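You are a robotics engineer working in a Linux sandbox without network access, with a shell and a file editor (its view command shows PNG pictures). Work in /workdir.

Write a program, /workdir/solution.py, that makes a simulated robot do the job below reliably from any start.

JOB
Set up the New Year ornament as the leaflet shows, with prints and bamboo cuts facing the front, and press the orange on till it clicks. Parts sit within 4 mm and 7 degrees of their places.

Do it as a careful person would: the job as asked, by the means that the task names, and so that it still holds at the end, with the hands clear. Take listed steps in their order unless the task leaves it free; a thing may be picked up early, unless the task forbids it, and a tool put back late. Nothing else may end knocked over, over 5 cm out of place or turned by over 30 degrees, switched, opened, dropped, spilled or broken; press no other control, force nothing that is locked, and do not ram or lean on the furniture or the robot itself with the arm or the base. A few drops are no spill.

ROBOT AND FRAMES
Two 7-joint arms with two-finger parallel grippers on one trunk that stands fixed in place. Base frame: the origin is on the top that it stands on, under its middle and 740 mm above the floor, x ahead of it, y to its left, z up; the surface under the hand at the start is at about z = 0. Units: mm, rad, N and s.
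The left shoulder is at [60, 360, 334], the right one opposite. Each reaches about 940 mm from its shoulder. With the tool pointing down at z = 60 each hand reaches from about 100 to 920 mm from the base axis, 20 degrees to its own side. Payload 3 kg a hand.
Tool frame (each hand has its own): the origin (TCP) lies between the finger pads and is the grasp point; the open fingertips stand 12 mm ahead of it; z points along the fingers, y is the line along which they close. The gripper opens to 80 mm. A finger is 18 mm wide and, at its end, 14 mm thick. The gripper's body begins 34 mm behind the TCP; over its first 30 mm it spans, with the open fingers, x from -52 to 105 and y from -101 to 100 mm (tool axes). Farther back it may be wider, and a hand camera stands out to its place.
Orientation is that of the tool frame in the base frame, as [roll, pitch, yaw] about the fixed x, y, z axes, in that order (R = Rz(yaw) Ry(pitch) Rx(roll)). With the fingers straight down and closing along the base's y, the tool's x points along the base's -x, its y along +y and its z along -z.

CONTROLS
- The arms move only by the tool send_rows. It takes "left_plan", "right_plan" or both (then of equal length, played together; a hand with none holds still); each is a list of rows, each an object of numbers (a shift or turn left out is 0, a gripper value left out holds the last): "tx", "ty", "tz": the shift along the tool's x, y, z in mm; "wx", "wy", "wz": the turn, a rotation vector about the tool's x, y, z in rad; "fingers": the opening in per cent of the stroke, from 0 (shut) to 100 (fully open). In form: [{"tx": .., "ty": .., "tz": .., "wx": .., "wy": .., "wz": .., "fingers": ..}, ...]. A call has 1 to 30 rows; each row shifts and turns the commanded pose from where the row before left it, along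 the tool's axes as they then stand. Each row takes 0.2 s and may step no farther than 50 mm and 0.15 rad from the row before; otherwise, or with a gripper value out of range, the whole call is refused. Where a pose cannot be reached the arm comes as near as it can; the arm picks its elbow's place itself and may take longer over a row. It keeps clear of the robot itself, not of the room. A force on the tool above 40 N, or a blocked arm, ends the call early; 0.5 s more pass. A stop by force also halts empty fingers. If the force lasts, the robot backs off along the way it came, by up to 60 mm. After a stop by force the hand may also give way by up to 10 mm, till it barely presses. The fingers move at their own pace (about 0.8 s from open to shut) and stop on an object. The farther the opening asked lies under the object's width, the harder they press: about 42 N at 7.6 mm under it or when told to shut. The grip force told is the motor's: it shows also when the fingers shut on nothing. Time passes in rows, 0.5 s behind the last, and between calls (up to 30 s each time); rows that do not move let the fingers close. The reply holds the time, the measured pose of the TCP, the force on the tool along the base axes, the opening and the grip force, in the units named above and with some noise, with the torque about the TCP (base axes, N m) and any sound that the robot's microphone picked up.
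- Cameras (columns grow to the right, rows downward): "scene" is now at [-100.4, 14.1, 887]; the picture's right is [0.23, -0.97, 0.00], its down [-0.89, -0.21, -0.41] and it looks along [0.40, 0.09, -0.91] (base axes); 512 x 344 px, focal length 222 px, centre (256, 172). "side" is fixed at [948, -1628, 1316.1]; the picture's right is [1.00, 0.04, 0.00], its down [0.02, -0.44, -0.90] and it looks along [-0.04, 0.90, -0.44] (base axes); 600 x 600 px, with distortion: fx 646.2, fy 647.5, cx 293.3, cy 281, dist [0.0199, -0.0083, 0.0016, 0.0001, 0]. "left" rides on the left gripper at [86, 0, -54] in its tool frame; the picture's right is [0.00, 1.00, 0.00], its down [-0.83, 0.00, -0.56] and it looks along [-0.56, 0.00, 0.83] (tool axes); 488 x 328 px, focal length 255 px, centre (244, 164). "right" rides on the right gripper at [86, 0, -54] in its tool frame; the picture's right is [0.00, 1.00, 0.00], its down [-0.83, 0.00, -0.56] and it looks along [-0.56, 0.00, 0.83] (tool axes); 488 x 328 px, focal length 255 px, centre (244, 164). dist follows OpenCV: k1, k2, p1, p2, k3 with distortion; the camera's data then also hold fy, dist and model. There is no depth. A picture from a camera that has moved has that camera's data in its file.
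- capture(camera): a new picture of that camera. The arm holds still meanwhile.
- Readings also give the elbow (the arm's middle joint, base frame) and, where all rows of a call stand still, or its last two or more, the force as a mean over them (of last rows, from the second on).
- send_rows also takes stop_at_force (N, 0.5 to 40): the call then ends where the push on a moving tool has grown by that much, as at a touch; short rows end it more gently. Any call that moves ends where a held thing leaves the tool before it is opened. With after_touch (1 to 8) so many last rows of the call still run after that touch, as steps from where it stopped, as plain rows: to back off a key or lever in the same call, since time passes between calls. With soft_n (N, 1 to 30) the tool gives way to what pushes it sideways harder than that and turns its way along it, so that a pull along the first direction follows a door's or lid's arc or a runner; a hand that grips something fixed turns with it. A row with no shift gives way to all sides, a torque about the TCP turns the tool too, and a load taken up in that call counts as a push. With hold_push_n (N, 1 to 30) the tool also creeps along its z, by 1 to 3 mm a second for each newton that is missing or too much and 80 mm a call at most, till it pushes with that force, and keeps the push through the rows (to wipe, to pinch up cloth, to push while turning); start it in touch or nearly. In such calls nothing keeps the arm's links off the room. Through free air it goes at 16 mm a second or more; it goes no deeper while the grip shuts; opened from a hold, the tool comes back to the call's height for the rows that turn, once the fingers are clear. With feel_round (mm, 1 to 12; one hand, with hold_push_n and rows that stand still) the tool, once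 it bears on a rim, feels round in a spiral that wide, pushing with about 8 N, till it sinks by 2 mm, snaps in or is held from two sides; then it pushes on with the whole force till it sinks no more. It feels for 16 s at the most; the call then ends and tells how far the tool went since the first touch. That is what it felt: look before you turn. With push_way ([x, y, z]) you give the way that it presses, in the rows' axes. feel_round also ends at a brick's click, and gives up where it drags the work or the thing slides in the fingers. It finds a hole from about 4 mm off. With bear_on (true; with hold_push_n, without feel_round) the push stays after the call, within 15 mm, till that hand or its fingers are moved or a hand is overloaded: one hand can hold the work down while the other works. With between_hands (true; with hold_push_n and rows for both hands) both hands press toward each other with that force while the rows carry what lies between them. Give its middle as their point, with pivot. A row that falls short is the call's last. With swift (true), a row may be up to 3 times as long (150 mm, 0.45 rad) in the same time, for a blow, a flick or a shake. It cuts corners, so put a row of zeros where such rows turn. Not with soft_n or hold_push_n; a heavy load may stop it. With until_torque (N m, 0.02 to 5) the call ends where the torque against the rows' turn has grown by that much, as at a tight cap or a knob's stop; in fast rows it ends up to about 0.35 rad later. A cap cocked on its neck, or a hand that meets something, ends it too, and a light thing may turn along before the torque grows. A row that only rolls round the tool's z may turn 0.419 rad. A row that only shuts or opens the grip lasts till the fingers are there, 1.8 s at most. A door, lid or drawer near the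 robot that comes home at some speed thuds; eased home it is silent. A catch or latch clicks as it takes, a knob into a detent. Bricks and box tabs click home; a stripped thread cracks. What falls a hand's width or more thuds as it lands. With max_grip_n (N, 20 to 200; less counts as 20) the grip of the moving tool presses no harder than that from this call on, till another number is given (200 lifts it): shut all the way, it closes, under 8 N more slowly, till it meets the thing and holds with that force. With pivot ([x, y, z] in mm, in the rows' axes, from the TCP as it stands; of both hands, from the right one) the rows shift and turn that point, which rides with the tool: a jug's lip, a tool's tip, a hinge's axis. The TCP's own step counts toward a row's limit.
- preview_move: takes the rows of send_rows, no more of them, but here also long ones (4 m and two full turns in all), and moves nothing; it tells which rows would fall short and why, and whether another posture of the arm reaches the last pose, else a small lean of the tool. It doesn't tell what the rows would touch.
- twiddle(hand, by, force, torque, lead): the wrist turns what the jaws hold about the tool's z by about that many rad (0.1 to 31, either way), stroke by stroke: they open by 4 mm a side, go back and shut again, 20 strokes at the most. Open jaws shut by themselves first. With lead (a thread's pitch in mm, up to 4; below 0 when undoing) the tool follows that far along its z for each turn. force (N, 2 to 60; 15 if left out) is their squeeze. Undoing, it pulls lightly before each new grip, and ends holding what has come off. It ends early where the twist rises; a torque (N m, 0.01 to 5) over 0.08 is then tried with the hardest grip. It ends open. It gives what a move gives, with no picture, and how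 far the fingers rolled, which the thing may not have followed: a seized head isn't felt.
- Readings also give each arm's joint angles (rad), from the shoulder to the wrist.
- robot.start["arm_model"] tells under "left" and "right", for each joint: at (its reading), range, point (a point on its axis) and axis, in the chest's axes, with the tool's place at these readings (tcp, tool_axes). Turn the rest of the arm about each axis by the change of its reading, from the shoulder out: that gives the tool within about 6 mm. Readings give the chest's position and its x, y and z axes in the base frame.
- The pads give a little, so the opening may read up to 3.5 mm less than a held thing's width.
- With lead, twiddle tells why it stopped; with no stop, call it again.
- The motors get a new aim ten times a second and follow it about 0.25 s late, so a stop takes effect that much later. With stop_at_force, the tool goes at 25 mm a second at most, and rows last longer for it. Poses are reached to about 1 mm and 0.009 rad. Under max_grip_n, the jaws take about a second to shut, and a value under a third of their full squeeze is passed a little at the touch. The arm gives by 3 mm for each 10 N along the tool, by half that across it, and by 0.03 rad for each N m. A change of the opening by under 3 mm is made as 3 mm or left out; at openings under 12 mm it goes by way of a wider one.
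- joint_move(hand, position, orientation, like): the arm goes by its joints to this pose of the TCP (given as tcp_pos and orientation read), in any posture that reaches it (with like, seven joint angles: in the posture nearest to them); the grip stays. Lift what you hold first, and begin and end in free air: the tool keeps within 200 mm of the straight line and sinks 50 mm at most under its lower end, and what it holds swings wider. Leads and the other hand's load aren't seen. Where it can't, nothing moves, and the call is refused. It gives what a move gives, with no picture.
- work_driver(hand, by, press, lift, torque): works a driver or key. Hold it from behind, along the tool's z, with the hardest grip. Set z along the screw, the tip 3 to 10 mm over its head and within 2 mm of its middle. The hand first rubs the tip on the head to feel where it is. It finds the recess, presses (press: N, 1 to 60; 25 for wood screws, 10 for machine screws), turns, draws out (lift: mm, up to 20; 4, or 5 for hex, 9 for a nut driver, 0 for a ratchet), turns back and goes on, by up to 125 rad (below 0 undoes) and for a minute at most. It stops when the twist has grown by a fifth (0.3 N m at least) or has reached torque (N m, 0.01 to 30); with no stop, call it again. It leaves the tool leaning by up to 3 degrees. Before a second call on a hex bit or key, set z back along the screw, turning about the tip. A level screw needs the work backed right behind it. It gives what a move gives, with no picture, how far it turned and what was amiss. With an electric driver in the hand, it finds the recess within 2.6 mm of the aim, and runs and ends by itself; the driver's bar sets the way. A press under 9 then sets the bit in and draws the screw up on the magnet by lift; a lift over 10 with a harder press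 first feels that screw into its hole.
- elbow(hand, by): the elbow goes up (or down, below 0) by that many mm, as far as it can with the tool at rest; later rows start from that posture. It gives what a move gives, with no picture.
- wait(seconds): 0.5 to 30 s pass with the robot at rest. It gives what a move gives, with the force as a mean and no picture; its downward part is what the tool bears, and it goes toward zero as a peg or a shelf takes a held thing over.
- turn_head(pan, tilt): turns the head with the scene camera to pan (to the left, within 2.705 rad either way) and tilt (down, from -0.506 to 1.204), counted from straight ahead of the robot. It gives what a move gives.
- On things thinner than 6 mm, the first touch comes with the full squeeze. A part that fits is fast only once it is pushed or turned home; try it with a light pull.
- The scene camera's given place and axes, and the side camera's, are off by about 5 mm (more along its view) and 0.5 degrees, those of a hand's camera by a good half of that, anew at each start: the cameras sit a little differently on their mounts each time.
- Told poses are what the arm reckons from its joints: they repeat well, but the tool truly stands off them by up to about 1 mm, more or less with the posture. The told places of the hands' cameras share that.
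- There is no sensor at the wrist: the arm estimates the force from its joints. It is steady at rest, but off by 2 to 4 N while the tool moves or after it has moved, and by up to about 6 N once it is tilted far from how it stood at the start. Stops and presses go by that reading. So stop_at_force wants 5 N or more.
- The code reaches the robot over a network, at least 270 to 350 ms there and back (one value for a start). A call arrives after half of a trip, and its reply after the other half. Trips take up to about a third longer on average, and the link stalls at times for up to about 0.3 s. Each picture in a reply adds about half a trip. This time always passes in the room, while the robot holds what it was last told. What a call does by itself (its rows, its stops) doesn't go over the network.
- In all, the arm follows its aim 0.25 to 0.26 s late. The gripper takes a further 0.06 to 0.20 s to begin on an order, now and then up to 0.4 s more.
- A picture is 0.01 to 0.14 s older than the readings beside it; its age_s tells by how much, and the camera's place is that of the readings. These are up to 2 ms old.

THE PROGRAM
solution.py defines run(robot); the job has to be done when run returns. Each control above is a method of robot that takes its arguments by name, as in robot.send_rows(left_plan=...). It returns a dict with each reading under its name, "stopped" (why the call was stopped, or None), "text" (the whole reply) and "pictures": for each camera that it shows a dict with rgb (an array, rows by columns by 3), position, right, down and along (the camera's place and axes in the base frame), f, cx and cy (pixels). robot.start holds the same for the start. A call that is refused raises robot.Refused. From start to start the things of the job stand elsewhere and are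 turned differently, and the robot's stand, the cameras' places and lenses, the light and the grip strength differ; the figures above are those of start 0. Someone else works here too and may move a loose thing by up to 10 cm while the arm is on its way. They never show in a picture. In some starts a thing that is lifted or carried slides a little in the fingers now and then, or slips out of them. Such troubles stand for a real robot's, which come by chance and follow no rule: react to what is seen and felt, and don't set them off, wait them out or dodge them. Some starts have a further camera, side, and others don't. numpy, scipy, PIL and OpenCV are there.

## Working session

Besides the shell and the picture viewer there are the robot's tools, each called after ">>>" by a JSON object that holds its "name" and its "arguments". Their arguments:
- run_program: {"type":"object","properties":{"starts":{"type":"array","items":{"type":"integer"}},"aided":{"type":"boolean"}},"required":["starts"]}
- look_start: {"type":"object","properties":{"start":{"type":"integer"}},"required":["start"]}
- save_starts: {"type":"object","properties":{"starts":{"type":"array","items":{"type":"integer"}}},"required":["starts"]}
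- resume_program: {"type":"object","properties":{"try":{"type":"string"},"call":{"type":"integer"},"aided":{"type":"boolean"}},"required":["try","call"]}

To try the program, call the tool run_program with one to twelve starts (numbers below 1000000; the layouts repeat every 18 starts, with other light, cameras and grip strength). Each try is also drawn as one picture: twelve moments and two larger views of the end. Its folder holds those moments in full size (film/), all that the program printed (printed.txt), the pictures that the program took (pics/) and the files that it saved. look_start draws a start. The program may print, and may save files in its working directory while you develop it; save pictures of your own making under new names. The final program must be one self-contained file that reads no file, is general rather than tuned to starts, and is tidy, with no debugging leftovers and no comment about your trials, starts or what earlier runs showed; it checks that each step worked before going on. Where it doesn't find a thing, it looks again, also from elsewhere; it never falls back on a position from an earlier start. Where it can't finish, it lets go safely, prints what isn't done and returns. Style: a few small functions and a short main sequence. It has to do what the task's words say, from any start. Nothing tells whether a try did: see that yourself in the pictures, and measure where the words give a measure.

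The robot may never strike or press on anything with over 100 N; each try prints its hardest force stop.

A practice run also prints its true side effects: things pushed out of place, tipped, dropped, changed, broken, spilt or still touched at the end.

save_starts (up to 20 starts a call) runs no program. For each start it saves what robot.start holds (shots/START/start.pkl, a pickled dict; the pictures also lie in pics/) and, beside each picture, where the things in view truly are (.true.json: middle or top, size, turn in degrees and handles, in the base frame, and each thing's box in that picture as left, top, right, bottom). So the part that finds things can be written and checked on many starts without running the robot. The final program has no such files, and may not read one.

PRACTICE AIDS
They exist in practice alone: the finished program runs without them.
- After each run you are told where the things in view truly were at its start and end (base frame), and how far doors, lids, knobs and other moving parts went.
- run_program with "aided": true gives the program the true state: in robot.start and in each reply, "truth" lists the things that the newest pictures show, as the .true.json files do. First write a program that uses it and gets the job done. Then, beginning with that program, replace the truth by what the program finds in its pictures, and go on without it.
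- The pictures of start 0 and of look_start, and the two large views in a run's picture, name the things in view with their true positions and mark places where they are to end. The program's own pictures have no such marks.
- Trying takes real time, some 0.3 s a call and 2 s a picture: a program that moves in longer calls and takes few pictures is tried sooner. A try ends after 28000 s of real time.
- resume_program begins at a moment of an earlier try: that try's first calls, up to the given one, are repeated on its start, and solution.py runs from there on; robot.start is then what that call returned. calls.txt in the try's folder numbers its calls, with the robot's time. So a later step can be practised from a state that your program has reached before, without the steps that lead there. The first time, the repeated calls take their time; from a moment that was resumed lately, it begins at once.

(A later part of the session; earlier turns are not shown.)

```bash
cd /workdir && cat src/a_base.py src/b_shape.py src/c_parts.py src/d_vision.py
```

```text
"""Sets up the New Year ornament.

Every thing is known as a small mesh. The hands' cameras find the meshes by colour and fit them by their
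edges. One hand carries a part while the other hand's camera watches it go into its place.
Lengths are in mm and angles in rad; a pose is a 4 x 4 matrix, and the front of a thing is its -y.
"""
import collections
import copy
import functools
import itertools
import operator

import cv2
import numpy as np
from scipy.spatial import ConvexHull
from scipy.spatial.transform import Rotation

DEG = np.pi / 180
X, Y, Z = np.eye(3)
DICE = np.random.default_rng(0)


class Trouble(Exception):
    """A step did not work out."""


class NoWay(Trouble):
    """An arm cannot get there."""


class Lost(Trouble):
    """A thing has to be looked for again."""

    def __init__(self, thing):
        super().__init__(f'the {thing.name} is not where it was')
        thing.lost = True


# ---------------------------------------------------------------- poses

def frame(axes, origin):
    """Poses from rotation matrices and origins."""
    T = np.zeros(np.broadcast_shapes(np.shape(axes)[:-2], np.shape(origin)[:-1]) + (4, 4))
    T[..., :3, :3], T[..., :3, 3], T[..., 3, 3] = axes, origin, 1
    return T


def spin(axis, angle):
    """Rotation matrices about a unit axis."""
    K, angle = np.cross(np.eye(3), axis), np.asarray(angle)[..., None, None]
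    return np.eye(3) + np.sin(angle) * K + (1 - np.cos(angle)) * (K @ K)


def pose(shift=(0, 0, 0), turn=(0, 0, 0)):
    return frame(Rotation.from_rotvec(turn).as_matrix(), shift)


def flat(x=0, y=0, z=0, yaw=0):
    return frame(spin(Z, yaw), np.stack(np.broadcast_arrays(x, y, z), -1))


def inv(T):
    axes = np.swapaxes(T[..., :3, :3], -1, -2)
    return frame(axes, -(axes @ T[..., :3, 3:])[..., 0])


def apply(T, points):
    """The points (or one point) as carried by each pose."""
    if np.ndim(points) == 1:
        return T[..., :3, :3] @ points + T[..., :3, 3]
    return points @ np.swapaxes(T[..., :3, :3], -1, -2) + T[..., None, :3, 3]


def twist(T):
    """Shift and rotation vector of a pose."""
    return np.r_[T[:3, 3], Rotation.from_matrix(T[:3, :3]).as_rotvec()]


def apart(A, B):
    """Distance and angle between two poses."""
    return norm(twist(inv(A) @ B).reshape(2, 3))


def yaw_of(T):
    return np.arctan2(T[1, 0] - T[0, 1], T[0, 0] + T[1, 1])


def dot(a, b):
    return np.einsum('...k,...k->...', a, b)


def norm(v):
    return np.sqrt(dot(v, v))


def unit(v):
    return v / np.maximum(norm(v), 1e-9)[..., None]


def grid(*values):
    """All combinations of the values, a row each."""
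    return np.array(list(itertools.product(*values)), float)
# ---------------------------------------------------------------- meshes and blocks

def circle(r, n=32):
    a = np.arange(n) * 2 * np.pi / n
    return r * np.c_[np.cos(a), np.sin(a)]


def arc(r, half_angle, n=13):
    """Points on a circle, left and right of its top."""
    a = np.linspace(half_angle, -half_angle, n)
    return r * np.c_[np.sin(a), np.cos(a)]


def rect(a, b):
    return np.array([[a, -b], [a, b], [-a, b], [-a, -b]], float)


def octagon(half, cut):
    corner = np.array([[half, half - cut], [half - cut, half]])
    return np.vstack([corner @ spin(Z, k * np.pi / 2)[:2, :2].T for k in range(4)])


def loft(*rows, at=np.eye(4)):
    """A skin over rows of (outline, height, colour up to the next outline), running out, up and in."""
    points = np.array([np.c_[line, np.broadcast_to(z, len(line))] for line, z, _ in rows])
    return apply(at, points), np.array([colour for _, _, colour in rows[:-1]], float)


def lathe(*rows, at=np.eye(4), n=32):
    return loft(*[(circle(r, n), z, colour) for r, z, colour in rows], at=at)


def slab(line, low, high, side, top=None, at=np.eye(4)):
    top, hub = top or side, line * 0 + line.mean(0)
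    return loft((hub, low, side), (line, low, side), (line, high, top), (hub, high, top), at=at)


def decal(line, z, colour, at):
    line = np.array(line, float)
    return loft((line, z, colour), (line * 0 + line.mean(0), z, colour), at=at)


def tube(outer, inner, low, high, side, top, inside, at=np.eye(4)):
    rows = (outer, low, side), (outer, high, top), (inner, high, inside), (inner, low, top), (outer, low, top)
    return loft(*rows, at=at)


def cast(faces, rays):
    """The nearest triangle along each ray from the origin, and 1 / its depth (0 for a miss)."""
    if not len(faces):
        return np.zeros(len(rays), int), np.zeros(len(rays))
    solve = np.linalg.inv(faces).transpose(2, 0, 1).astype(np.float32)
    a, b, c = rays.astype(np.float32) @ solve.transpose(0, 2, 1)
    nearness = (a + b + c) * (np.minimum(np.minimum(a, b), c) >= 0)
    return nearness.argmax(1), nearness.max(1)


class Shape:
    """Coloured triangles, the edges that may show in a picture, and dots spread over the surface."""
    SIDES = unit(np.delete(grid(*[(-1, 0, 1)] * 3), 13, 0))

    def __init__(self, *skins):
        faces, colours, ends, sides, marked = [], [], [], [], []
        for points, colour in skins:
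            ahead = np.roll(points, -1, 1)
            normal = unit(np.cross(ahead[1:] - points[:-1], points[1:] - ahead[:-1]))
            for corners in ((points[:-1], ahead[:-1], ahead[1:]), (points[:-1], ahead[1:], points[1:])):
                faces.append(np.stack(corners, 2).reshape(-1, 3, 3))
                colours.append(np.repeat(colour, points.shape[1], 0))
            change = np.r_[True, (colour[1:] != colour[:-1]).any(1), True]
            padded = np.concatenate([normal[:1], normal, normal[-1:]])
            ends += [np.stack([points, ahead], 2), np.stack([points[:-1], points[1:]], 2)]
            sides += [np.stack([padded[:-1], padded[1:]], 2), np.stack([np.roll(normal, 1, 1), normal], 2)]
            marked += [np.repeat(change, points.shape[1]), np.zeros(normal[..., 0].size, bool)]
        faces, colours = np.concatenate(faces), np.concatenate(colours)
        span = np.cross(faces[:, 1] - faces[:, 0], faces[:, 2] - faces[:, 0]) / 2
        real = norm(span) > 1e-6
        self.faces, self.colours, self.normals = faces[real], colours[real], unit(span[real])
        self.ends, self.sides = (np.concatenate([a.reshape(-1, 2, 3) for a in part]) for part in (ends, sides))
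        self.marked = np.concatenate(marked) | (dot(self.sides[:, 0], self.sides[:, 1]) < 0.75)
        self.corners = np.unique(self.faces.reshape(-1, 3).round(1), axis=0)
        self.middle = (self.corners.min(0) + self.corners.max(0)) / 2
        self.radius = norm(self.corners - self.middle).max()
        self.scatter(norm(span[real]))

    def scatter(self, areas, n=1500):
        """Spreads the dots evenly, and notes for each of SIDES which of them the shape does not hide from there."""
        a, b, c = np.outer([0.8191725, 0.6710436, 0.5497005], np.arange(n) + 0.5) % 1
        which = np.searchsorted(np.cumsum(areas), a * areas.sum())
        self.dots = np.einsum('cn,nck->nk', [1 - b ** 0.5, b ** 0.5 * c, b ** 0.5 * (1 - c)], self.faces[which])
        self.dot_faces, self.area, self.shown = which, areas.sum(), np.zeros((len(self.SIDES), n), bool)
        for side, shown in zip(self.SIDES, self.shown):
            eye = self.middle + 6 * self.radius * side
            faces, rays = self.faces - eye, self.dots - eye
            nearness = cast(faces[dot(self.normals, faces[:, 0]) < -1e-3], rays)[1]
            shown[:] = (nearness < 1 + 0.05 / norm(rays)) | (abs(dot(self.normals[which], unit(rays)) - 0.1) < 0.2)

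    def lit(self, faces, rise):
        """The faces' colours under light from above, where their normals rise by so much."""
        return self.colours[faces] * (1 - (1 - rise[..., None]) * [0.31, 0.365, 0.44])


def block(a, b, low, high, at=np.eye(4), corner=0, wall=1000):
    """Something to keep clear of: a box of half sizes a and b, perhaps with round corners or hollow."""
    return at @ flat(z=(low + high) / 2), np.array([a, b, (high - low) / 2]), corner, wall


def drum(r, low, high, at=np.eye(4)):
    return block(r, r, low, high, at, corner=r)


def clearance(spheres, blocks, floor=0, far=50):
    """Least distance of each set of balls from the blocks and a level floor, up to `far`."""
    centres, radii = spheres.reshape(-1, 4)[:, :3], spheres.reshape(-1, 4)[:, 3]
    least = np.minimum(centres[:, 2] - radii - floor, far)
    low = np.flatnonzero(centres[:, 2] - radii < far + max([T[2, 3] + abs(T[2, :3]) @ h for T, h, _, _ in blocks] + [0]))
    for T, half, corner, wall in blocks:
        near = low[norm(centres[low] - T[:3, 3]) - radii[low] < norm(half) + far]
        x, y, z = (abs((centres[near] - T[:3, 3]) @ T[:3, :3]) - half + [corner, corner, 0]).T
        side = np.where((x > 0) & (y > 0), np.hypot(x, y), np.maximum(x, y)) - corner
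        side = np.maximum(side, -side - wall)
        distance = np.where((side > 0) & (z > 0), np.hypot(side, z), np.maximum(side, z))
        least[near] = np.minimum(least[near], distance - radii[near])
    return least.reshape(spheres.shape[:-1]).min(-1)
# ---------------------------------------------------------------- the things

PAD = (55, 55, 55)
TABLE, BLACK, INK, WHITE, PAPER = (190, 165, 125), (51, 51, 51), (58, 52, 46), (209, 210, 206), (205, 206, 203)
GOLD, BRASS, GILT, RED, ORANGE = (190, 155, 72), (74, 58, 30), (210, 164, 77), (185, 60, 55), (195, 116, 48)
WOOD, BEECH, DIM_WOOD, BROWN = (187, 168, 130), (160, 133, 97), (128, 113, 86), (140, 110, 75)
STRAW, ROPE, CREAM, SHADE = (160, 134, 85), (85, 72, 44), (196, 186, 153), (82, 68, 50)
GREEN, PINE, LEAF, CUT, PITH = (75, 129, 62), (46, 62, 43), (58, 95, 54), (218, 215, 172), (180, 172, 122)
GREY, KHAKI, OCHRE, SEPIA, BLUSH = (90, 89, 89), (155, 140, 95), (105, 82, 45), (95, 80, 68), (232, 201, 196)
UPRIGHT = pose(turn=(np.pi / 2, 0, 0))
LEAN = pose((0, -96.3, 0), (62 * DEG, 0, 0))
POLES = ((0, 6, 92), (-5.3, -3.1, 74), (5.3, -3.1, 60))
RINGS = ((-100, 18, 19), (100, 18, 19), (80, -50, 17))
BOARD_TOP, BOARD_CORNERS = 14, np.c_[rect(138, 82), [8] * 4]
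ALL_ROUND, ACROSS, ALONG = range(0, 360, 10), (0, 180), (90, 270)


class Kind:
    """A mesh, its blocks, and its holds: (point, width, headings of the hand, dislike).

    `period` is the turn in degrees after which it looks the same, 0 for a round thing; `yaws` are the ways
    it may face."""

    def __init__(self, name, skins, blocks, holds=(), period=360, yaws=None):
        self.name, self.skins, self.blocks, self.holds, self.period = name, skins, blocks, holds, period
        self.shape, self.yaws = Shape(*skins), np.array(yaws or range(0, period or 1, 15)) * DEG

    def resting(self, axes):
        """The poses in which the thing, turned so, just touches the floor with its middle over the origin."""
        lowest = (axes[..., 2, :] @ self.shape.corners.T).min(-1)
        return frame(axes, -axes @ self.shape.middle * [1, 1, 0] - lowest[..., None] * Z)


def joined(members):
    """One kind for a group of (kind, pose). It stands for the first of them."""
    skins = [(apply(T, points), colours) for kind, T in members for points, colours in kind.skins]
    return Kind(members[0][0].name, skins, []) if members[1:] else members[0][0]


def clips(y, low, high, side, top):
    return [slab(rect(10, 1.7), low, high, side, top, flat(x, y + k)) for x in (-60, 60) for k in (-4.8, 4.8)]


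def turned(colour, radii, heights):
    """A round thing with a dark hole under it, as wide as the first radius."""
    hole = (0, 8, np.multiply(colour, 0.2)), (radii[0] - 1.2, 8, np.multiply(colour, 0.45))
    return lathe(*hole, *[(r, z, colour) for r, z in zip(radii, heights)], n=40)


def pole(x, y, z):
    outer, inner = circle(5.3, 16), circle(3.3, 16)
    return loft((outer, 28, GREEN), (outer, z + 1.6 * outer[:, 1], CUT), (inner, z + 1.6 * inner[:, 1], PITH),
                (inner * 0, z, PITH), at=flat(x, y))


def label(r, half_angle, low, high, colour):
    """A patch on the barrel's front."""
    return loft(*[(-np.vstack([arc(r, half_angle, 9), arc(15, half_angle, 9)[::-1]]), z, colour) for z in (low, high)])


def sketch(x, y, size, board, screen=None):
    """One of the leaflet's drawings of the board, perhaps with the screen on it."""
    corners = np.array([[-39, -3], [23, -17], [40, 3], [-24, 17], [-16, 10], [32, 2], [32, 35], [-16, 44]]) * size + [x, y]
    return [decal(corners[:4], 0.1, board, LEAN)] + [decal(corners[4:], 0.2, screen, LEAN) for _ in range(bool(screen))]


def hold_on_poles(heading):
    across = spin(Z, heading * DEG)[:, 1]
    offsets = np.array(POLES) @ across
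    middle = 56 * Z + across * (offsets.max() + offsets.min()) / 2
    return middle, np.ptp(offsets) + 10.4, [heading], (heading % 60 > 0) / 2


BOARD = Kind('board', [
    slab(rect(137.8, 81.8), -1, 13, BLACK), slab(octagon(22.8, 5), 14, 21, BLACK), *clips(70, 14, 31, BRASS, GOLD),
    *[tube(circle(r + 2), circle(r), 14, 22, BRASS, GOLD, BRASS, flat(x, y)) for x, y, r in RINGS],
    tube(rect(16.5, 6), rect(14.4, 3.9), 14, 26, BRASS, GOLD, BRASS, flat(-80, -52)),
    *[slab(rect(2.5, 6.4), 14, 26.5, BRASS, GOLD, flat(x, 70)) for x in (-103.5, 103.5)]],
    [block(138, 82, 0, 14), block(23, 23, 0, 21), block(106, 7, 0, 32, flat(0, 70)), block(17, 6, 0, 27, flat(-80, -52)),
     *[drum(r + 2, 0, 22, flat(x, y)) for x, y, r in RINGS]], [((0, 0, 27.5), 45.6, ACROSS + ALONG, 0)])
HOLDER = Kind('holder', [
    slab(rect(130, 45), 0, 8, BEECH, (175, 148, 109)), *clips(30, 8, 28, BEECH, BEECH),
    tube(rect(9.5, 5.5), rect(7.3, 3.4), 8, 26, BEECH, BEECH, DIM_WOOD, flat(-50, -30)),
    tube(rect(16.5, 6), rect(14.4, 3.9), 8, 22, BEECH, BEECH, DIM_WOOD, flat(60, -30))],
    [block(130, 45, 0, 8), block(70, 7, 0, 28, flat(0, 30)), block(10, 6, 0, 26, flat(-50, -30)),
     block(17, 6, 0, 22, flat(60, -30))])
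LEAFLET = Kind('leaflet', [
    slab(rect(210, 148.5) + [0, 151.5], -1.5, 0, PAPER, at=LEAN), *sketch(-149, 220, 1.08, BLACK),
    *sketch(-50, 207, 0.83, GREY, OCHRE), *sketch(149, 207, 0.85, GREY, KHAKI), *sketch(-27, 37, 1.29, BLACK, OCHRE),
    *sketch(49, 120, 1, GREY, KHAKI), *sketch(150, 120, 1, GREY, KHAKI), *sketch(-152, 32, 1, GREY, KHAKI),
    *[decal(rect(a, b) + [x, y], 0.1, colour, LEAN) for x, y, a, b, colour in (
        (126, 49.5, 57, 34.5, BLACK), (-144, 130, 42, 31, KHAKI), (-43, 126, 43, 27, KHAKI), (60, 228, 38, 21, KHAKI),
        (48, 197, 46, 9, GREY))], decal(octagon(21, 7) + [126, 49], 0.2, KHAKI, LEAN)],
    [block(215, 152, -60, 6, LEAN @ flat(0, 150)), block(215, 60, 0, 170, flat(0, 45))], yaws=range(-135, -40, 10))
FOOT = Kind('foot', [
    tube(octagon(27, 7.6), octagon(24.5, 6.2), 0, 44, WOOD, WOOD, DIM_WOOD), slab(octagon(24.5, 6.2), 0, 0.2, SHADE),
    *[slab(circle(7, 16) + [0, 22], 26, 27.1, SHADE, at=flat(yaw=k * np.pi / 2) @ UPRIGHT) for k in range(4)]],
    [block(27, 27, 0, 44, corner=8)], [((0, 0, 30), 54, ACROSS + ALONG, 0)], period=90)
SCREEN = Kind('screen', [
    slab(rect(99.9, 1.9), 0, 124.9, SEPIA, INK), decal(rect(97.7, 60) + [0, 62.4], 2, GILT, UPRIGHT),
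< truncated lines 327-387 >

    def attach(self, parent, T=None):
        """Hands it to another parent, at the given pose in the base frame or where it is."""
        T = self.world() if T is None else T
        self.parent, self.T = parent, inv(parent.world()) @ T if parent else T


class Thing(Node):
    def __init__(self, kind, T=np.eye(4), parent=None):
        super().__init__(T, parent)
        self.kind, self.shape, self.name, self.lost = kind, kind.shape, kind.name, False

    def blocks(self):
        return [(self.world() @ T, *rest) for T, *rest in self.kind.blocks]

    def centre(self):
        return apply(self.world(), self.shape.middle)

    def standing(self):
        """Whether it is in its place or upright on the table."""
        return bool(self.parent) or self.T[2, 2] > np.cos(4 * DEG) and self.T[2, 3] < 4
# ---------------------------------------------------------------- pictures

def tint(rgb):
    """Brightness and two hues, in units of their usual scatter."""
    r, g, b = np.moveaxis(np.log(np.maximum(np.float32(rgb), 0) + 14), -1, 0)
    hues = 4 * np.arcsinh(7.5 * (r - g) - 0.67), 3.5 * np.arcsinh(5.3 * b - 2.65 * (r + g) + 1.33)
    return np.stack([1.6 * (r + g + b), *hues], -1)


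def agreement(a, b):
    """Log likelihood that two tints are of one colour."""
    return np.maximum(-dot(a - b, a - b) / 2, -4)


class Shot:
    """A picture from a hand's camera, with the robot's balls as they then stood and the table's edges."""

    def __init__(self, arm, picture, robot_balls, table):
        self.arm, self.stance, self.balls, self.table = arm, arm.stance, robot_balls, table
        self.f, self.centre = picture['f'], np.array([picture['cx'], picture['cy']]) - 0.5
        self.image = cv2.GaussianBlur(picture['rgb'].astype(np.float32), (0, 0), 0.5)
        self.size = np.array(self.image.shape[1::-1])

    def balance(self):
        """Scales the colours so that the table looks the same in every camera and light."""
        self.image /= self.arm.gain
        self.tint = tint(self.image)

    def exposed(self, colours):
        """Colours as this camera can show them."""
        return np.minimum(colours, 253 / self.arm.gain)

    def pad_colour(self):
        """The colour of the open fingers' pads, which stay dark where the table is overexposed."""
        pads = grid((7, 9, 11), (-49, -47, -45, 45, 47, 49), (3, 5, 7))
        u, v = self.pixels(apply(inv(self.arm.mount.T), pads)).astype(int).T
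        return np.median(self.image[v, u], 0)

    def camera(self):
        return self.stance.T @ self.arm.mount.T

    def view(self, thing):
        return inv(self.camera()) @ thing.world()

    def pixels(self, points):
        return points[..., :2] / np.maximum(points[..., 2:], 1) * self.f + self.centre

    def rays(self, pixels):
        return np.c_[(pixels - self.centre) / self.f, np.ones(len(pixels))]

    def within(self, pixels):
        return ((pixels > 3) & (pixels < self.size - 4)).all(-1)

    def trace(self, rays, things):
        """Depth and colour of what each ray meets; NaN where the colour is not known."""
        camera, along = self.camera(), unit(rays)
        depth = -camera[2, 3] / np.minimum(rays @ camera[2, :3], -1e-3)
        spot = apply(camera, rays * depth[:, None])
        colour = np.where(on_table(self.table, spot)[:, None], TABLE, np.nan)
        for thing in things:
            view, shape = self.view(thing), thing.shape
            near = np.flatnonzero(norm(np.cross(along, apply(view, shape.middle))) < shape.radius)
            if len(near):
                faces = apply(view, shape.faces.reshape(-1, 3)).reshape(-1, 3, 3)
                front = np.flatnonzero(dot(shape.normals @ view[:3, :3].T, faces[:, 0]) < -1e-3)
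                which, nearness = cast(faces[front], rays[near])
                hit = nearness * depth[near] > 1
                met = front[which[hit]]
                depth[near[hit]] = 1 / nearness[hit]
                colour[near[hit]] = shape.lit(met, shape.normals[met] @ thing.world()[2, :3])
        spheres = carried(inv(camera), self.balls)
        spheres = spheres[(norm(spheres[:, :3]) > spheres[:, 3] + 30) & (spheres[:, 2] > 0)].astype(np.float32)
        ahead = along.astype(np.float32) @ spheres[:, :3].T
        inside = (spheres[:, 3] + 1.5) ** 2 - dot(spheres[:, :3], spheres[:, :3]) + ahead ** 2
        robot = np.where((inside > 0) & (ahead > 0), ahead - np.sqrt(abs(inside)), np.inf)
        robot = robot.min(1, initial=np.inf) * along[:, 2]
        colour[robot < depth] = np.nan
        return np.minimum(depth, robot), colour

    def outline(self, thing, things):
        """Points on the edges that a thing should show, their directions, and the colour steps across them."""
        view, shape = self.view(thing), thing.shape
        ends = apply(view, shape.ends.reshape(-1, 3)).reshape(-1, 2, 3)
        facing = dot(shape.sides @ view[:3, :3].T, ends.mean(1)[:, None]) < 0
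        edges = np.flatnonzero(facing.any(1) & shape.marked | (facing[:, 0] != facing[:, 1]))
        lengths = norm(ends[edges, 1] - ends[edges, 0]) / np.maximum(ends[edges, :, 2].mean(1), 80) * self.f
        run, step = np.r_[0, np.cumsum(lengths)], max(2, lengths.sum() / 1200)
        marks = np.arange(step / 2, run[-1], step)
        k = np.searchsorted(run, marks) - 1
        first, way = shape.ends[edges[k], 0], np.diff(shape.ends[edges[k]], axis=1)[:, 0]
        points, way = first + way * ((marks - run[k]) / lengths[k])[:, None], unit(way)
        seen, pixels, normals = self.project(thing, points, way)
        keep = self.within(pixels) & (seen[:, 2] > 25)
        points, way, seen, pixels, normals = (a[keep] for a in (points, way, seen, pixels, normals))
        depth, colour = self.trace(self.rays(np.vstack([pixels + k * normals for k in (0, -0.7, 0.7)])), things)
        keep, (_, before, after) = np.split(depth, 3)[0] > seen[:, 2] - 0.6, np.split(self.exposed(colour), 3)
        return points[keep], way[keep], (after - before)[keep]

    def project(self, thing, points, way):
        """Edge points in the camera's frame, their pixels, and the edges' normals in the picture."""
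        view = self.view(thing)
        seen, pixels = apply(view, points), self.pixels(apply(view, points))
        return seen, pixels, unit(self.pixels(apply(view, points + 0.1 * way)) - pixels) @ [[0, -1], [1, 0]]

    def seek(self, pixels, normals, steps, reach, lenience=0.45):
        """How far along each normal the picture has an edge, and how clearly (0 to 1).

        An edge with other colours than expected, as beside a shadow, counts by the share `lenience`."""
        s, rows = np.arange(-np.ceil(reach) - 1, np.ceil(reach) + 1.1, 0.5), np.arange(len(pixels))
        line, side = pixels[:, None] + normals[:, None] * s[:, None], (normals @ [[0, 1], [-1, 0]])[:, None]
        profile = sum(cv2.remap(self.image, np.float32(line + k * side), None, cv2.INTER_CUBIC) for k in (-1, 0, 1)) / 3
        slope, s = profile[:, 2:] - profile[:, :-2], s[2:-2]
        expected = np.maximum(dot(slope, unit(steps)[:, None]), lenience * norm(slope))
        answer = np.where(norm(steps)[:, None] > 45, expected, norm(slope))
        left, middle, right = answer[:, :-2], answer[:, 1:-1], answer[:, 2:]
        peaks = np.where((middle >= left) & (middle > right), middle, 0) * np.exp(-(s / reach) ** 2 / 2)
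        best = peaks.argmax(1)
        a, b, c, strength = left[rows, best], middle[rows, best], right[rows, best], peaks[rows, best]
        offset = s[best] + np.clip((a - c) / np.minimum(a - 2 * b + c, -1e-6), -1, 1) / 4
        return offset, np.clip(strength / 25, 0, 1) * (strength > 4)

    def edge_match(self, thing, things, poses):
        """For each pose near the thing's present one, how well its edges would lie on those in the picture."""
        points, way, steps = (a[::2] for a in self.outline(thing, things))
        if not len(points):
            return np.zeros(len(poses))
        normals, soft = self.project(thing, points, way)[2], cv2.GaussianBlur(self.image, (0, 0), 1.2)
        pixels = self.pixels(apply(inv(self.camera()) @ poses, points))
        before, after = (cv2.remap(soft, np.float32(pixels + k * normals), None, cv2.INTER_LINEAR) for k in (-1.5, 1.5))
        answer = np.fmax(dot(after - before, unit(steps)), norm(after - before) / 2)
        return (np.clip(answer, 0, 25) * self.within(pixels)).sum(1) / (len(points) + 40)

    def bare_table(self):
        """The points of the table's plane that nothing of the robot hides, and their colours."""
        pixels = grid(*(range(8, n - 8, 6) for n in self.size))
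        depth, colour = self.trace(self.rays(pixels), [])
        free = ~np.isnan(colour[:, 0])
        u, v = pixels[free].astype(int).T
        return apply(self.camera(), self.rays(pixels[free]) * depth[free, None]), cv2.blur(self.image, (7, 7))[v, u]

    def set_backdrop(self, things):
        """Notes for each pixel how near the known things are, and how well they explain its colour."""
        columns, rows = self.size // 4
        depth, colour = self.trace(self.rays(grid(range(rows), range(columns))[:, ::-1] * 4 + 1.5), things)
        self.depth, colour = (cv2.resize(np.float32(a).reshape(rows, columns, -1), tuple(self.size.tolist()),
                                         interpolation=cv2.INTER_NEAREST) for a in (depth, colour))
        fits = [agreement(self.tint, tint(self.exposed(colour * k))) - abs(k - 1) for k in (1.15, 1, 0.8, 0.62)]
        self.explained = np.nan_to_num(np.max(fits, 0), nan=-0.5)

    def strangeness(self, points):
        """How badly the backdrop explains the pixels around the points (0 to 4); NaN where they are out of view."""
        seen = apply(inv(self.camera()), points)
        pixels = self.pixels(seen)
        u, v = np.clip(pixels, 0, self.size - 1).astype(int).T
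        in_view = self.within(pixels) & (seen[:, 2] > 25) & (seen[:, 2] < self.depth[v, u] + 6)
        return np.where(in_view, -cv2.blur(self.explained, (9, 9))[v, u], np.nan)

    def likeness(self, kind, poses, dots):
        """For each pose, how much better the thing explains the colours than the backdrop, and its area in view."""
        shape, views = kind.shape, np.float32(inv(self.camera()) @ poses)
        score, area = np.zeros((2, len(poses)))
        middle = apply(views, shape.middle)
        which = np.flatnonzero((abs(middle[:, :2]) < middle[:, 2:] * self.size / 2 / self.f + shape.radius).all(1))
        normals = shape.normals[shape.dot_faces[:dots]]
        tints = tint(self.exposed(shape.lit(shape.dot_faces[:dots], np.linspace(-1, 1, 21)[:, None])))
        for part in np.array_split(which, len(which) * dots // 200000 + 1):
            eyes, points = inv(views[part])[:, :3, 3], apply(views[part], np.float32(shape.dots[:dots]))
            pixels, depth = self.pixels(points), np.maximum(points[..., 2], 60)
            u, v = np.moveaxis(np.clip(pixels + 0.5, 0, self.size - 1).astype(int), -1, 0)
            shown = shape.shown[((eyes - shape.middle) @ shape.SIDES.T).argmax(1), :dots] & self.within(pixels)
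            shown &= (depth > 60) & (depth < self.depth[v, u] + 6)
            facing = np.maximum(eyes @ normals.T - dot(normals, shape.dots[:dots]), 0)
            facing *= facing > 0.2 * depth  # a glancing view shows reflections
            weight = shown * facing * shape.area / dots * self.f ** 2 / (depth * depth * depth)
            expected = tints[(poses[part, 2, :3] @ normals.T * 10 + 10.5).astype(int), np.arange(dots)]
            gain = agreement(self.tint[v, u], expected) - self.explained[v, u]
            score[part], area[part] = (weight * gain).sum(1), weight.sum(1)
        return score, area


def on_table(table, points):
    return (points[:, :2] @ table[:, :2].T + table[:, 2] < 0).all(1)


def leeway(shift, turn, lift=None, tilt=None):
    """How far a fit may move a node (one sigma, in mm and degrees), along and about its own axes."""
    lift, tilt = lift or shift, tilt or turn
    return np.array([shift, shift, lift, tilt * DEG, tilt * DEG, turn * DEG])


def fit(shots, subjects, things, loose, reaches=(4, 3, 2, 1.5, 1.5)):
    """Adjusts the loose nodes (node: leeway) till the subjects' edges lie on those in the pictures."""
    nodes, outlines = list(loose), {}
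    before, sigma = [inv(node.T) for node in nodes], np.concatenate(list(loose.values()))
    for turn, reach in enumerate(reaches):
        slopes, offsets, weights = [np.zeros((0, len(sigma)))], [[]], [[]]
        for shot, thing in itertools.product(shots, subjects):
            if turn == 0 or reaches[turn - 1] > 3:
                outlines[shot, thing] = shot.outline(thing, things)
            points, way, steps = outlines[shot, thing]
            if not len(points):
                continue
            seen, pixels, normals = shot.project(thing, points, way)
            offset, weight = shot.seek(pixels, normals, steps, reach)
            pull = np.c_[normals, -dot(normals, seen[:, :2]) / seen[:, 2]] * shot.f / seen[:, 2:]
            slope = np.zeros((len(points), len(nodes), 6))
            for sign, chain in ((1, thing.chain()), (-1, (shot.stance, shot.arm.mount))):
                T = inv(shot.camera())
                for node in chain:
                    T = T @ node.T
                    if node in loose:
                        levers = np.cross(seen - T[:3, 3], pull)
                        slope[:, nodes.index(node)] += sign * np.c_[pull @ T[:3, :3], levers @ T[:3, :3]]
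            slopes.append(slope.reshape(len(points), -1))
            offsets.append(offset)
            weights.append(weight * 80 / (80 + weight.sum()))  # a mesh's flaws are common to all its points
        J, offset, weight = map(np.concatenate, (slopes, offsets, weights))
        moved, change = np.concatenate([twist(T @ node.T) for T, node in zip(before, nodes)]), np.zeros(len(sigma))
        for scale in reach / np.array([1.5, 2, 3, 4, 4]):
            W = J.T * weight / (1 + ((offset - J @ change) / scale) ** 2)
            change = np.linalg.solve(W @ J + np.diag(sigma ** -2), W @ offset - moved / sigma ** 2)
        for node, step in zip(nodes, change.reshape(-1, 2, 3)):
            node.T = node.T @ pose(*step)


def support(shots, subjects, things, lenience=0):
    """The share of the subjects' strong edges that the pictures show within a pixel, and their number.

    With lenience all edges count, whatever their colours."""
    found = expected = 0
    for shot, thing in itertools.product(shots, subjects):
        points, way, steps = shot.outline(thing, things)
        strong = (norm(steps) > 45) | (lenience > 0)
        if strong.any():
            _, pixels, normals = shot.project(thing, points[strong], way[strong])
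            offset, weight = shot.seek(pixels, normals, steps[strong], 1.5, lenience)
            found, expected = found + ((abs(offset) < 1) & (weight > 0.2)).sum(), expected + strong.sum()
    return found / max(expected, 1), expected
```

```bash
cd /workdir && cat src/h_grasp.py src/i_job.py
```

```text
# ---------------------------------------------------------------- choosing a grasp

DOWN = np.diag([-1.0, 1.0, -1.0, 1.0])
SPARE_TO_TAKE, SPARE_TO_LEAVE = (9, 14, 22), (7, 11)  # by how much the jaws may stand wider than the part
HEIGHTS = flat(z=np.array([0, 7, 15, 25, 40, 60, 90, 130])[:, None])
SIGHT = balls(2, np.linspace((80, 0, -49), (30, 0, -12), 14))  # from a hand's camera towards its fingers


@functools.cache
def grasps(kind, lying):
    """Tool poses in a thing's frame, widths, dislikes, and families: grasps that only its symmetry tells apart.

    A thing that lies may have to be taken with the very tips, and so that the hand can set it upright."""
    rows = [(flat(*point, heading * DEG) @ pose(turn=(0, pitch * DEG, 0)) @ DOWN @ flat(z=-back), width,
             dislike + back ** 2 / 16 + lying * max(abs(pitch - 10) - 40, 0) / 2,
             (k, pitch, back, heading % kind.period if kind.period else 0))
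            for k, (point, width, headings, dislike) in enumerate(kind.holds)
            for heading in headings for pitch in range(-170, 190, 10) for back in range(0, 1 + 16 * lying, 4)]
    holds, widths, dislikes, families = map(np.array, zip(*rows))
    return holds, widths, dislikes, np.unique(families, axis=0, return_inverse=True)[1].ravel()


def hand_room(tools, widths, spares, blocks):
    """For each tool pose the opening that leaves the most room on the way down to it, and that room."""
    openings = np.clip(np.add.outer(spares, widths), 14, 80)
    rooms = np.tile(clearance(carried(HEIGHTS @ tools, HAND_BODY), blocks, far=12).min(0), (len(spares), 1))
    free = rooms[0] > -2
    for room, opening in zip(rooms, openings if free.any() else ()):
        fingers = finger_balls(HEIGHTS @ tools[free], opening[free])
        room[free] = np.minimum(room[free], clearance(fingers, blocks, far=12).min(0))
    best = (rooms + openings / 100).argmax(0), np.arange(len(tools))
    return openings[best], rooms[best]


def swing_cost(a, b):
    """The dislike for carrying a part between two postures."""
    return 0.3 * dot((a - b) * JOINT_WEIGHTS, (a - b) * JOINT_WEIGHTS)


def postures_over(cell, arm, tools, lift, slack):
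    """For each tool pose the best posture in free air from which to go straight down to it, and its cost."""
    height = np.maximum(headroom(cell, tools, arm.rough_hand()), lift)
    Q = arm.postures(flat(z=np.minimum([0 * height, height, height + 30 * (not slack)], 500)) @ tools)
    cost = arm.strain(Q).max(0) + norm(Q[2] - Q[0]) / 2 + bool(arm.load) * swing_cost(arm.q, Q[1])
    cost = np.nan_to_num(cost, nan=np.inf)
    few = np.argsort(cost, 1)[:, slice(30) if slack else slice(0, 21, 3)]
    Q, cost = np.nan_to_num(np.take_along_axis(Q[:2], few[None, ..., None], 2)), np.take_along_axis(cost, few, 1)
    low, parked = arm.rough_balls(Q[0]), cell.other(arm).rough_balls(PARKED)
    room = np.minimum.reduce([clearance(low[..., 5:16, :], cell.blocks(), 40) - 10, cell.robot_room(low, parked),
                              cell.room(arm, Q[1], parked)])
    cost = np.where(room > -3 * slack, cost + 3 * np.exp(-np.maximum(room, -9) / 10) + arm.balking(Q[0]), np.inf)
    best = np.arange(len(tools)), cost.argmin(1)
    return Q[1][best], cost[best]


class Approaches:
    """Ways for the hands to come down to each of some tool poses, with their openings, postures and costs.

    They come from at least `lift` higher up; `slack` eases the margins."""

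    def __init__(self, cell, arms, tools, widths, spares, blocks, lift=0, slack=0):
        tilt = np.arccos(np.clip(-tools[:, 2, 2], -1, 1))
        steep, room, self.opening = tilt < 65 * DEG, np.full(len(tools), -np.inf), np.zeros(len(tools))
        if steep.any():
            self.opening[steep], room[steep] = hand_room(tools[steep], widths[steep], spares, blocks)
        free = room > 0.8 - slack
        self.q, self.cost = np.zeros((len(arms), len(tools), 7)), np.full((len(arms), len(tools)), np.inf)
        for k, arm in enumerate(arms if free.any() else ()):
            self.q[k, free], cost = postures_over(cell, arm, tools[free], lift, slack)
            blind = clearance(carried(HEIGHTS[1] @ tools[free], SIGHT), blocks) < 0
            cost += 4 * blind + 6 * arm.dazzled()
            self.cost[k, free] = cost + 8 * np.exp(-room[free] / 3) + 2 * tilt[free] ** 2


def blocks_with(cell, thing, T):
    """What is in the way once the thing stands at this pose."""
    return cell.blocks([thing]) + Thing(thing.kind, T).blocks()


def ways_to_take(cell, thing):
    holds, widths, *_ = grasps(thing.kind, not thing.standing())
    return Approaches(cell, cell.arms, thing.world() @ holds, widths, SPARE_TO_TAKE, cell.blocks())


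def ways_to_leave(cell, thing, goal):
    holds, widths, *_ = grasps(thing.kind, not thing.standing())
    lift = headroom(cell, goal[None], bulk(thing)) * (thing.kind is not BOARD)
    return Approaches(cell, cell.arms, goal @ holds, widths, SPARE_TO_LEAVE, blocks_with(cell, thing, goal), lift)


class Pick:
    """The best grasp that serves both to take a thing and to set it at a goal; its cost is infinite if none does."""

    def __init__(self, cell, thing, goal=None):
        holds, widths, dislikes, family = grasps(thing.kind, not thing.standing())
        self.thing, self.taking = thing, ways_to_take(cell, thing)
        costs = self.taking.cost + dislikes
        if goal is not None:
            leaving = self.leaving = ways_to_leave(cell, thing, goal)
            for a, k in np.argwhere(costs < np.inf):
                alike = a, family == family[k]
                costs[a, k] += (leaving.cost[alike] + swing_cost(self.taking.q[a, k], leaving.q[alike])).min()
        a, k = np.unravel_index(costs.argmin(), costs.shape)
        self.arm, self.q, self.cost = cell.arms[a], self.taking.q[a, k], costs[a, k]
        self.hold, self.width, self.opening = holds[k], widths[k], self.taking.opening[k]


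def ways_to_place(cell, arm, poses):
    """Ways to set the held thing at each of these poses, which differ only in where it faces."""
    return Approaches(cell, [arm], poses @ inv(arm.load.T), np.full(len(poses), arm.span), SPARE_TO_LEAVE,
                      blocks_with(cell, arm.load, poses[0]), slack=1.5)


def plan_place(cell, arm, goal):
    """The posture over the goal and the opening to let go with. A thing that is alike all round is turned to suit."""
    thing = arm.load
    turns = flat(yaw=np.arange(0, 360, thing.kind.period or 10) * DEG)
    ways = ways_to_place(cell, arm, goal @ turns)
    cost = ways.cost[0]
    if cost.min() == np.inf:
        raise NoWay(f'the hand has no room to set the {thing.name} there')
    thing.T = thing.T @ inv(turns[cost.argmin()])
    return ways.q[0, cost.argmin()], ways.opening[cost.argmin()]


def free_spots(cell):
    """Roomy spots on the table, the best first, each as poses that face all ways."""
    spots = grid(range(200, 601, 40), range(-520, 521, 40), [0])
    room = clearance(balls(0, spots + 12 * Z)[:, None], cell.blocks() + cell.body, -np.inf, 130)
    worth, fit_for_use = room - norm(spots - [380, 0, 0]) / 12, (room > 65) & on_table(cell.table + [0, 0, 70], spots)
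    spots = peaks(flat(*spots[fit_for_use].T), worth[fit_for_use], 14, 90, np.pi)
    return spots[:, None] @ flat(yaw=np.arange(0, 360, 30) * DEG)


def stopover(cell, thing, *ways):
    """A pose on a free spot where the thing can be handled with a good grasp of each of these ways."""
    (holds, widths, *_), options = grasps(thing.kind, not thing.standing()), []
    for poses in free_spots(cell):
        cost = 0
        for way in ways:
            good = np.argsort(way.cost.min(0) + 99 * (holds[:, 2, 2] > -np.cos(65 * DEG)))[:16]
            there = Approaches(cell, cell.arms, (poses[:, None] @ holds[good]).reshape(-1, 4, 4),
                               np.tile(widths[good], len(poses)), SPARE_TO_TAKE, cell.blocks([thing]))
            costs = there.cost.reshape(2, len(poses), -1) + way.cost[:, None, good]
            cost = cost + (costs.min((0, 2)) if thing.kind.period else np.full(len(poses), costs.min()))
        options += [(cost.min(), poses[cost.argmin()])] * int(cost.min() < np.inf)
        if len(options) == 3:
            break
    if not options:
        raise NoWay(f'there is no free spot for the {thing.name}')
    return min(options, key=lambda option: option[0])[1]
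# ---------------------------------------------------------------- taking and setting a part

GRIP, TOUCH, BUMP = 25, 7, 12  # N
FAST, SLID = np.array([[0.3, 0.4, 0.3, DEG, 0.3 * DEG, DEG], [4, 0.4, 4, DEG, 5 * DEG, DEG]])  # play in the fingers
NUDGES = [(0, 0), (0, 0), (1.3, 0.4), (-1.3, -0.4), (-0.4, 1.3), (0.4, -1.3), (2.6, 0), (-2.6, 0)]


class Seat:
    """A part's place on its base; `depth` is how far it sinks into or onto what holds it there."""

    def __init__(self, thing, base, place, depth):
        self.thing, self.base, self.place, self.depth, self.tries = thing, base, place, depth, 0

    def goal(self):
        front = self.base if self.base.kind.period else self.base.chain()[0]
        return flat(*self.base.world()[:3, 3], yaw_of(front.world())) @ self.place

    def miss(self):
        """How far the part is beside and above its place, and by how many degrees it is tilted and turned."""
        T, period = inv(self.goal()) @ self.thing.world(), self.thing.kind.period * DEG
        turn = abs((yaw_of(T) + period / 2) % period - period / 2) if period else 0
        return np.array([norm(T[:2, 3]), T[2, 3], np.arccos(min(T[2, 2], 1)) / DEG, turn / DEG])

    def taken(self):
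        return (abs(self.miss()) < (3, 2.5, 5.5, 5)).all()

    def accept(self):
        """Takes the part as resting on its base, whatever height and slight tilt the pictures gave."""
        T = self.thing.world()
        axes = T[:3, :3] if self.thing.kind in SLOTS else spin(Z, yaw_of(T))
        self.thing.attach(self.thing.parent, frame(axes, [*T[:2, 3], self.goal()[2, 3]]))


def seize(cell, pick, force):
    """Brings the hand down to a thing, as its camera guides it, and shuts the fingers."""
    arm, thing, shots = pick.arm, pick.thing, []
    if pick.cost == np.inf:
        raise NoWay(f'no hand has room to take the {thing.name}')
    cell.make_way(arm)
    cell.travel(arm, pick.q)
    cell.grip(arm, pick.opening)
    above = apply(thing.world(), thing.shape.corners)[:, 2].max() + 25 - (thing.world() @ pick.hold)[2, 3]
    play = leeway(1, 1, 0.5, 0.5) if thing.parent else leeway(2, 3, 0.7, 0.1) if thing.standing() else leeway(2, 8, tilt=2)
    for height in (above, 0, None):
        shots += cell.shoot(arm)
        fit(shots, [thing], cell.things, {thing: play})
        LOG('take', cell, thing, shots[-1:])
        faint = height is None or thing.kind is PLAQUE or arm.dazzled() and thing.kind in (LARGE, SMALL)
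        if seen(cell, shots[-1:], thing) < (-0.1 if faint else 0.3):
            raise Lost(thing)
        if thing.parent and shifted(cell, shots, thing.chain()[0]):
            raise Lost(thing)
        if height is not None:
            cell.reach(arm, flat(z=height) @ thing.world() @ pick.hold, suspect=thing, stop_at_force=BUMP)
    cell.grip(arm, 0, max_grip_n=force)
    LOG('gripped %s %.1f of %.1f pitch %.0f cost %.0f' % (arm.side, arm.width, pick.width, np.arcsin(pick.hold[2, 0]) / DEG, pick.cost), cell, thing, [])
    if not max((pick.width - 4.5) * thing.standing(), 0.35 * pick.width) < arm.width < pick.width + 3:
        cell.grip(arm, pick.opening)
        raise Lost(thing)


def along_pads(T):
    """What the shut fingers allow of a move in the tool's frame: they centre a part and square it up."""
    shift, turn = twist(T).reshape(2, 3)
    return pose(shift * (X + Z), turn * Y)


def draw_out(cell, arm):
    """Slides the held part, just off the ground, from under whatever would be in the way of lifting it."""
    spheres = np.vstack([carried(arm.load.world(), balls(0, arm.load.shape.dots[:300])),
                         carried(arm.tool, HAND_BODY), finger_balls(arm.tool, arm.width)])
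    distance, heading = grid((0, 12, 24, 36, 50, 70), range(0, 360, 20)).T
    share, height = np.r_[0.2, 0.4, 0.6, 0.8, [1] * 16], np.r_[[2] * 4, np.arange(2, 80, 5)]
    ways = flat(np.outer(distance * np.cos(heading * DEG), share), np.outer(distance * np.sin(heading * DEG), share), height)
    pinch = np.maximum(2 - clearance(carried(ways, spheres), cell.blocks(), -np.inf, 2), 0).sum(1)
    LOG('draw out %.0f, pinch %.1f -> %.1f' % (distance[np.argmin(pinch + distance / 15)], pinch[0], pinch[np.argmin(pinch + distance / 15)]), cell, None, None)
    cell.reach(arm, flat(z=2) @ arm.aim)
    cell.slide(arm, ways[np.argmin(pinch + distance / 15), 4] @ flat(z=-2) @ arm.aim, step=4, stop_at_force=TOUCH)


def take(cell, pick):
    """Picks a part up."""
    arm, thing = pick.arm, pick.thing
    seize(cell, pick, GRIP)
    lying = not thing.standing()
    thing.T = along_pads(inv(arm.tool) @ thing.world() @ pick.hold) @ inv(pick.hold)
    thing.parent, arm.slip.T, arm.load, arm.span = arm.slip, np.eye(4), thing, min(pick.width, arm.width + 4.5)
    if lying:
        draw_out(cell, arm)
    cell.rise(arm)


def slides(cell, shots, arm):
    """Guesses at how the load may have slid in the fingers. Some parts can roll, and no tilt shows on the orange."""
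    thing, up = arm.load, arm.tool[2, :3] * (X + Z)
    tips, rolls = (0.1 if thing.kind is FRUIT else 1), (1 if thing.kind in (TRAY, BAMBOO) else 0.01)
    across, down, tilt, roll = grid(range(-10, 11), range(-8, 20), (-4, 0, 4), (-12, 0, 12)).T
    moves = frame(spin(Y, tilt * tips * DEG), np.outer(across, np.cross(Y, up)) - np.outer(down, up))
    poses = moves @ thing.T @ flat(yaw=roll * rolls * DEG)
    scores = sum(shot.edge_match(thing, cell.things, arm.slip.world() @ poses) for shot in shots)
    loose = {arm.slip: SLID * [1, 1, 1, 1, tips, 1], thing: leeway(0.01, 5 * rolls, tilt=0.01)}
    return [(T, loose) for T in (thing.T, *peaks(poses, scores, 3, 3, np.pi))]


def watch(cell, arms, seat):
    """Measures the held part against its base. The hand's own camera cannot tell how a sheet has slid."""
    shots, thing, slip = cell.shoot(*arms), seat.thing, arms[0].slip
    slip.T = np.eye(4)
    guesses = slides(cell, shots, arms[0]) if arms[1:] or thing.kind not in SHEETS else []
    best_fit(cell, shots, thing, seat.base, [(thing.T, {slip: FAST}), *guesses])
    thing.T, slip.T = along_pads(slip.T) @ thing.T, slip.T @ inv(along_pads(slip.T))
    LOG('watch', cell, thing, shots, seat)
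    return shots


def steer(arm, goal):
    """The tool pose that takes the load to the goal. A slight turn is left out, as it would be less exact."""
    now = arm.load.world()
    if apart(now, goal)[1] * max(arm.load.shape.radius, 50) < 0.7:
        return frame(arm.aim[:3, :3], arm.tool[:3, 3] + goal[:3, 3] - now[:3, 3])
    return arm.reckoned(goal @ inv(now) @ arm.stance.T)


def bring_watcher(cell, arm, seat):
    """Puts the other hand where it sees the part go in. Gives the arms whose cameras are of use."""
    thing, goal = seat.thing, seat.goal()
    lower = arm.postures(goal @ inv(thing.T))
    lower = arm.rough_balls(lower[np.nan_to_num(norm(lower - arm.q), nan=np.inf).argmin()])
    others = np.vstack([arm.rough_balls(arm.q), np.nan_to_num(lower)])
    own = unit((arm.tool @ arm.mount.T - arm.tool)[:3, 3] * [1, 1, 0])

    def dislike(towards):
        behind = towards @ goal[:3, 1]
        edge_on = np.exp(-(behind / 0.35) ** 2) * (thing.kind in SHEETS)
        return behind * (2 if thing.kind in (BAMBOO, BARREL, *SLOTS) else 0.5) + 3 * (towards @ own) ** 2 + 8 * edge_on
    watcher = cell.aim_camera([cell.other(arm)], goal[:3, 3] + (seat.depth + 8) * Z, (200, 240, 280, 340), (40, 50, 60),
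                              dislike, seat.base.chain(), others)
    return [arm, watcher] if watcher else [arm]


def hover(cell, arm, seat):
    """Carries the part to above its place. Gives the arms that watch it, and the opening to let go with."""
    cell.make_way(arm)
    cell.travel(arm, plan_place(cell, arm, seat.goal())[0])
    shots = watch(cell, [arm], seat)
    if shifted(cell, shots, seat.base.chain()[0]):
        raise Lost(seat.base.chain()[0])
    q, opening = plan_place(cell, arm, seat.goal())
    cell.travel(arm, q)
    return bring_watcher(cell, arm, seat), opening


def line_up(cell, arms, seat, height):
    """Brings the part exactly over its place, so much above what will take it."""
    for _ in range(3):
        cell.reach(arms[0], steer(arms[0], flat(z=seat.depth + height) @ seat.goal()), stop_at_force=BUMP)
        watch(cell, arms, seat)
        if (abs(seat.miss() - [0, seat.depth + height, 0, 0]) < np.array([1.3, 2, 1.5, 1.5]) * height / 4).all():
            return


def press(cell, arm):
    """Pushes down ever harder till it clicks. Gives whether it did."""
    for push in (20, 30, 30):
        if 'snap' not in cell.heard and 'click' not in cell.heard:
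            cell.call('send_rows', **{f'{arm.side}_plan': [{}] * 12}, hold_push_n=push, max_grip_n=1.4 * push,
                      push_way=(-arm.tool[2, :3]).tolist())
            arm.aim = arm.tool
            LOG('pressed %s %s z %.1f' % (arm.force, cell.heard, arm.tool[2, 3]), cell, None, None)
    return 'snap' in cell.heard or 'click' in cell.heard


def insert(cell, arms, seat):
    """Lets the part sink into its place. Where it meets a rim, it is lifted and tried again a little aside."""
    arm = arms[0]
    line_up(cell, arms, seat, 20)
    for nudge in NUDGES:
        line_up(cell, arms, seat, 4)
        tool, cell.heard = steer(arm, seat.goal() @ flat(*nudge, 0.5)), ''
        cell.reach(arm, flat(z=seat.depth + 2.5) @ tool)
        stopped = cell.slide(arm, tool, step=1.3, stop_at_force=TOUCH)
        LOG('inserted %s %s' % (bool(stopped), arm.force), cell, seat.thing, [])
        watch(cell, arms, seat)
        if seat.thing.kind is not FRUIT and seat.taken():
            return
        if seat.thing.kind is FRUIT and seat.miss()[1] < 4.5 and press(cell, arm):
            return seat.thing.attach(arm.slip, seat.goal())
        cell.reach(arm, flat(z=max(seat.depth + 4 - seat.miss()[1], 3)) @ arm.aim, step=5)
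    raise Trouble(f'the {seat.thing.name} does not go into its place')


def verify(cell, arms, seat):
    """Checks that a part stays in its place once it is let go. Only the barrel's front tells how it is turned."""
    shots, thing = cell.shoot(*arms), seat.thing
    sure = measure(cell, shots, thing) > 0.5
    if sure and thing.kind is BARREL:
        if shots := from_front(shots, thing) or from_front(front_view(cell, thing), thing):
            sure = measure(cell, shots, thing) > 0.5 and settle(shots, thing, cell.things) > 0.5
    LOG('verify', cell, thing, shots, seat)
    if not (sure and seat.taken()):
        raise Lost(thing)
    seat.accept()


def put(cell, arm, seat):
    """Sets the held part in its place and lets go."""
    arms, opening = hover(cell, arm, seat)
    insert(cell, arms, seat)
    seat.thing.attach(seat.base)
    arm.load = None
    cell.grip(arm, opening)
    cell.rise(arm)
    verify(cell, arms, seat)


def set_down(cell, arm, T):
    """Lowers the held part onto the table, lets go, and looks where it has come to rest."""
    thing = arm.load
    cell.make_way(arm)
    q, opening = plan_place(cell, arm, T)
    cell.travel(arm, q)
    LOG('set down at %s tilt %.0f' % (T[:3, 3], np.arccos(T[2, 2]) / DEG), cell, thing, [])
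    cell.reach(arm, flat(z=24) @ T @ inv(thing.T), stop_at_force=BUMP)
    cell.slide(arm, flat(z=-2) @ T @ inv(thing.T), step=1.3, stop_at_force=TOUCH)
    thing.attach(None)
    arm.load, thing.lost = None, True
    cell.grip(arm, opening)
    cell.rise(arm)
    find_again(cell, thing)
```

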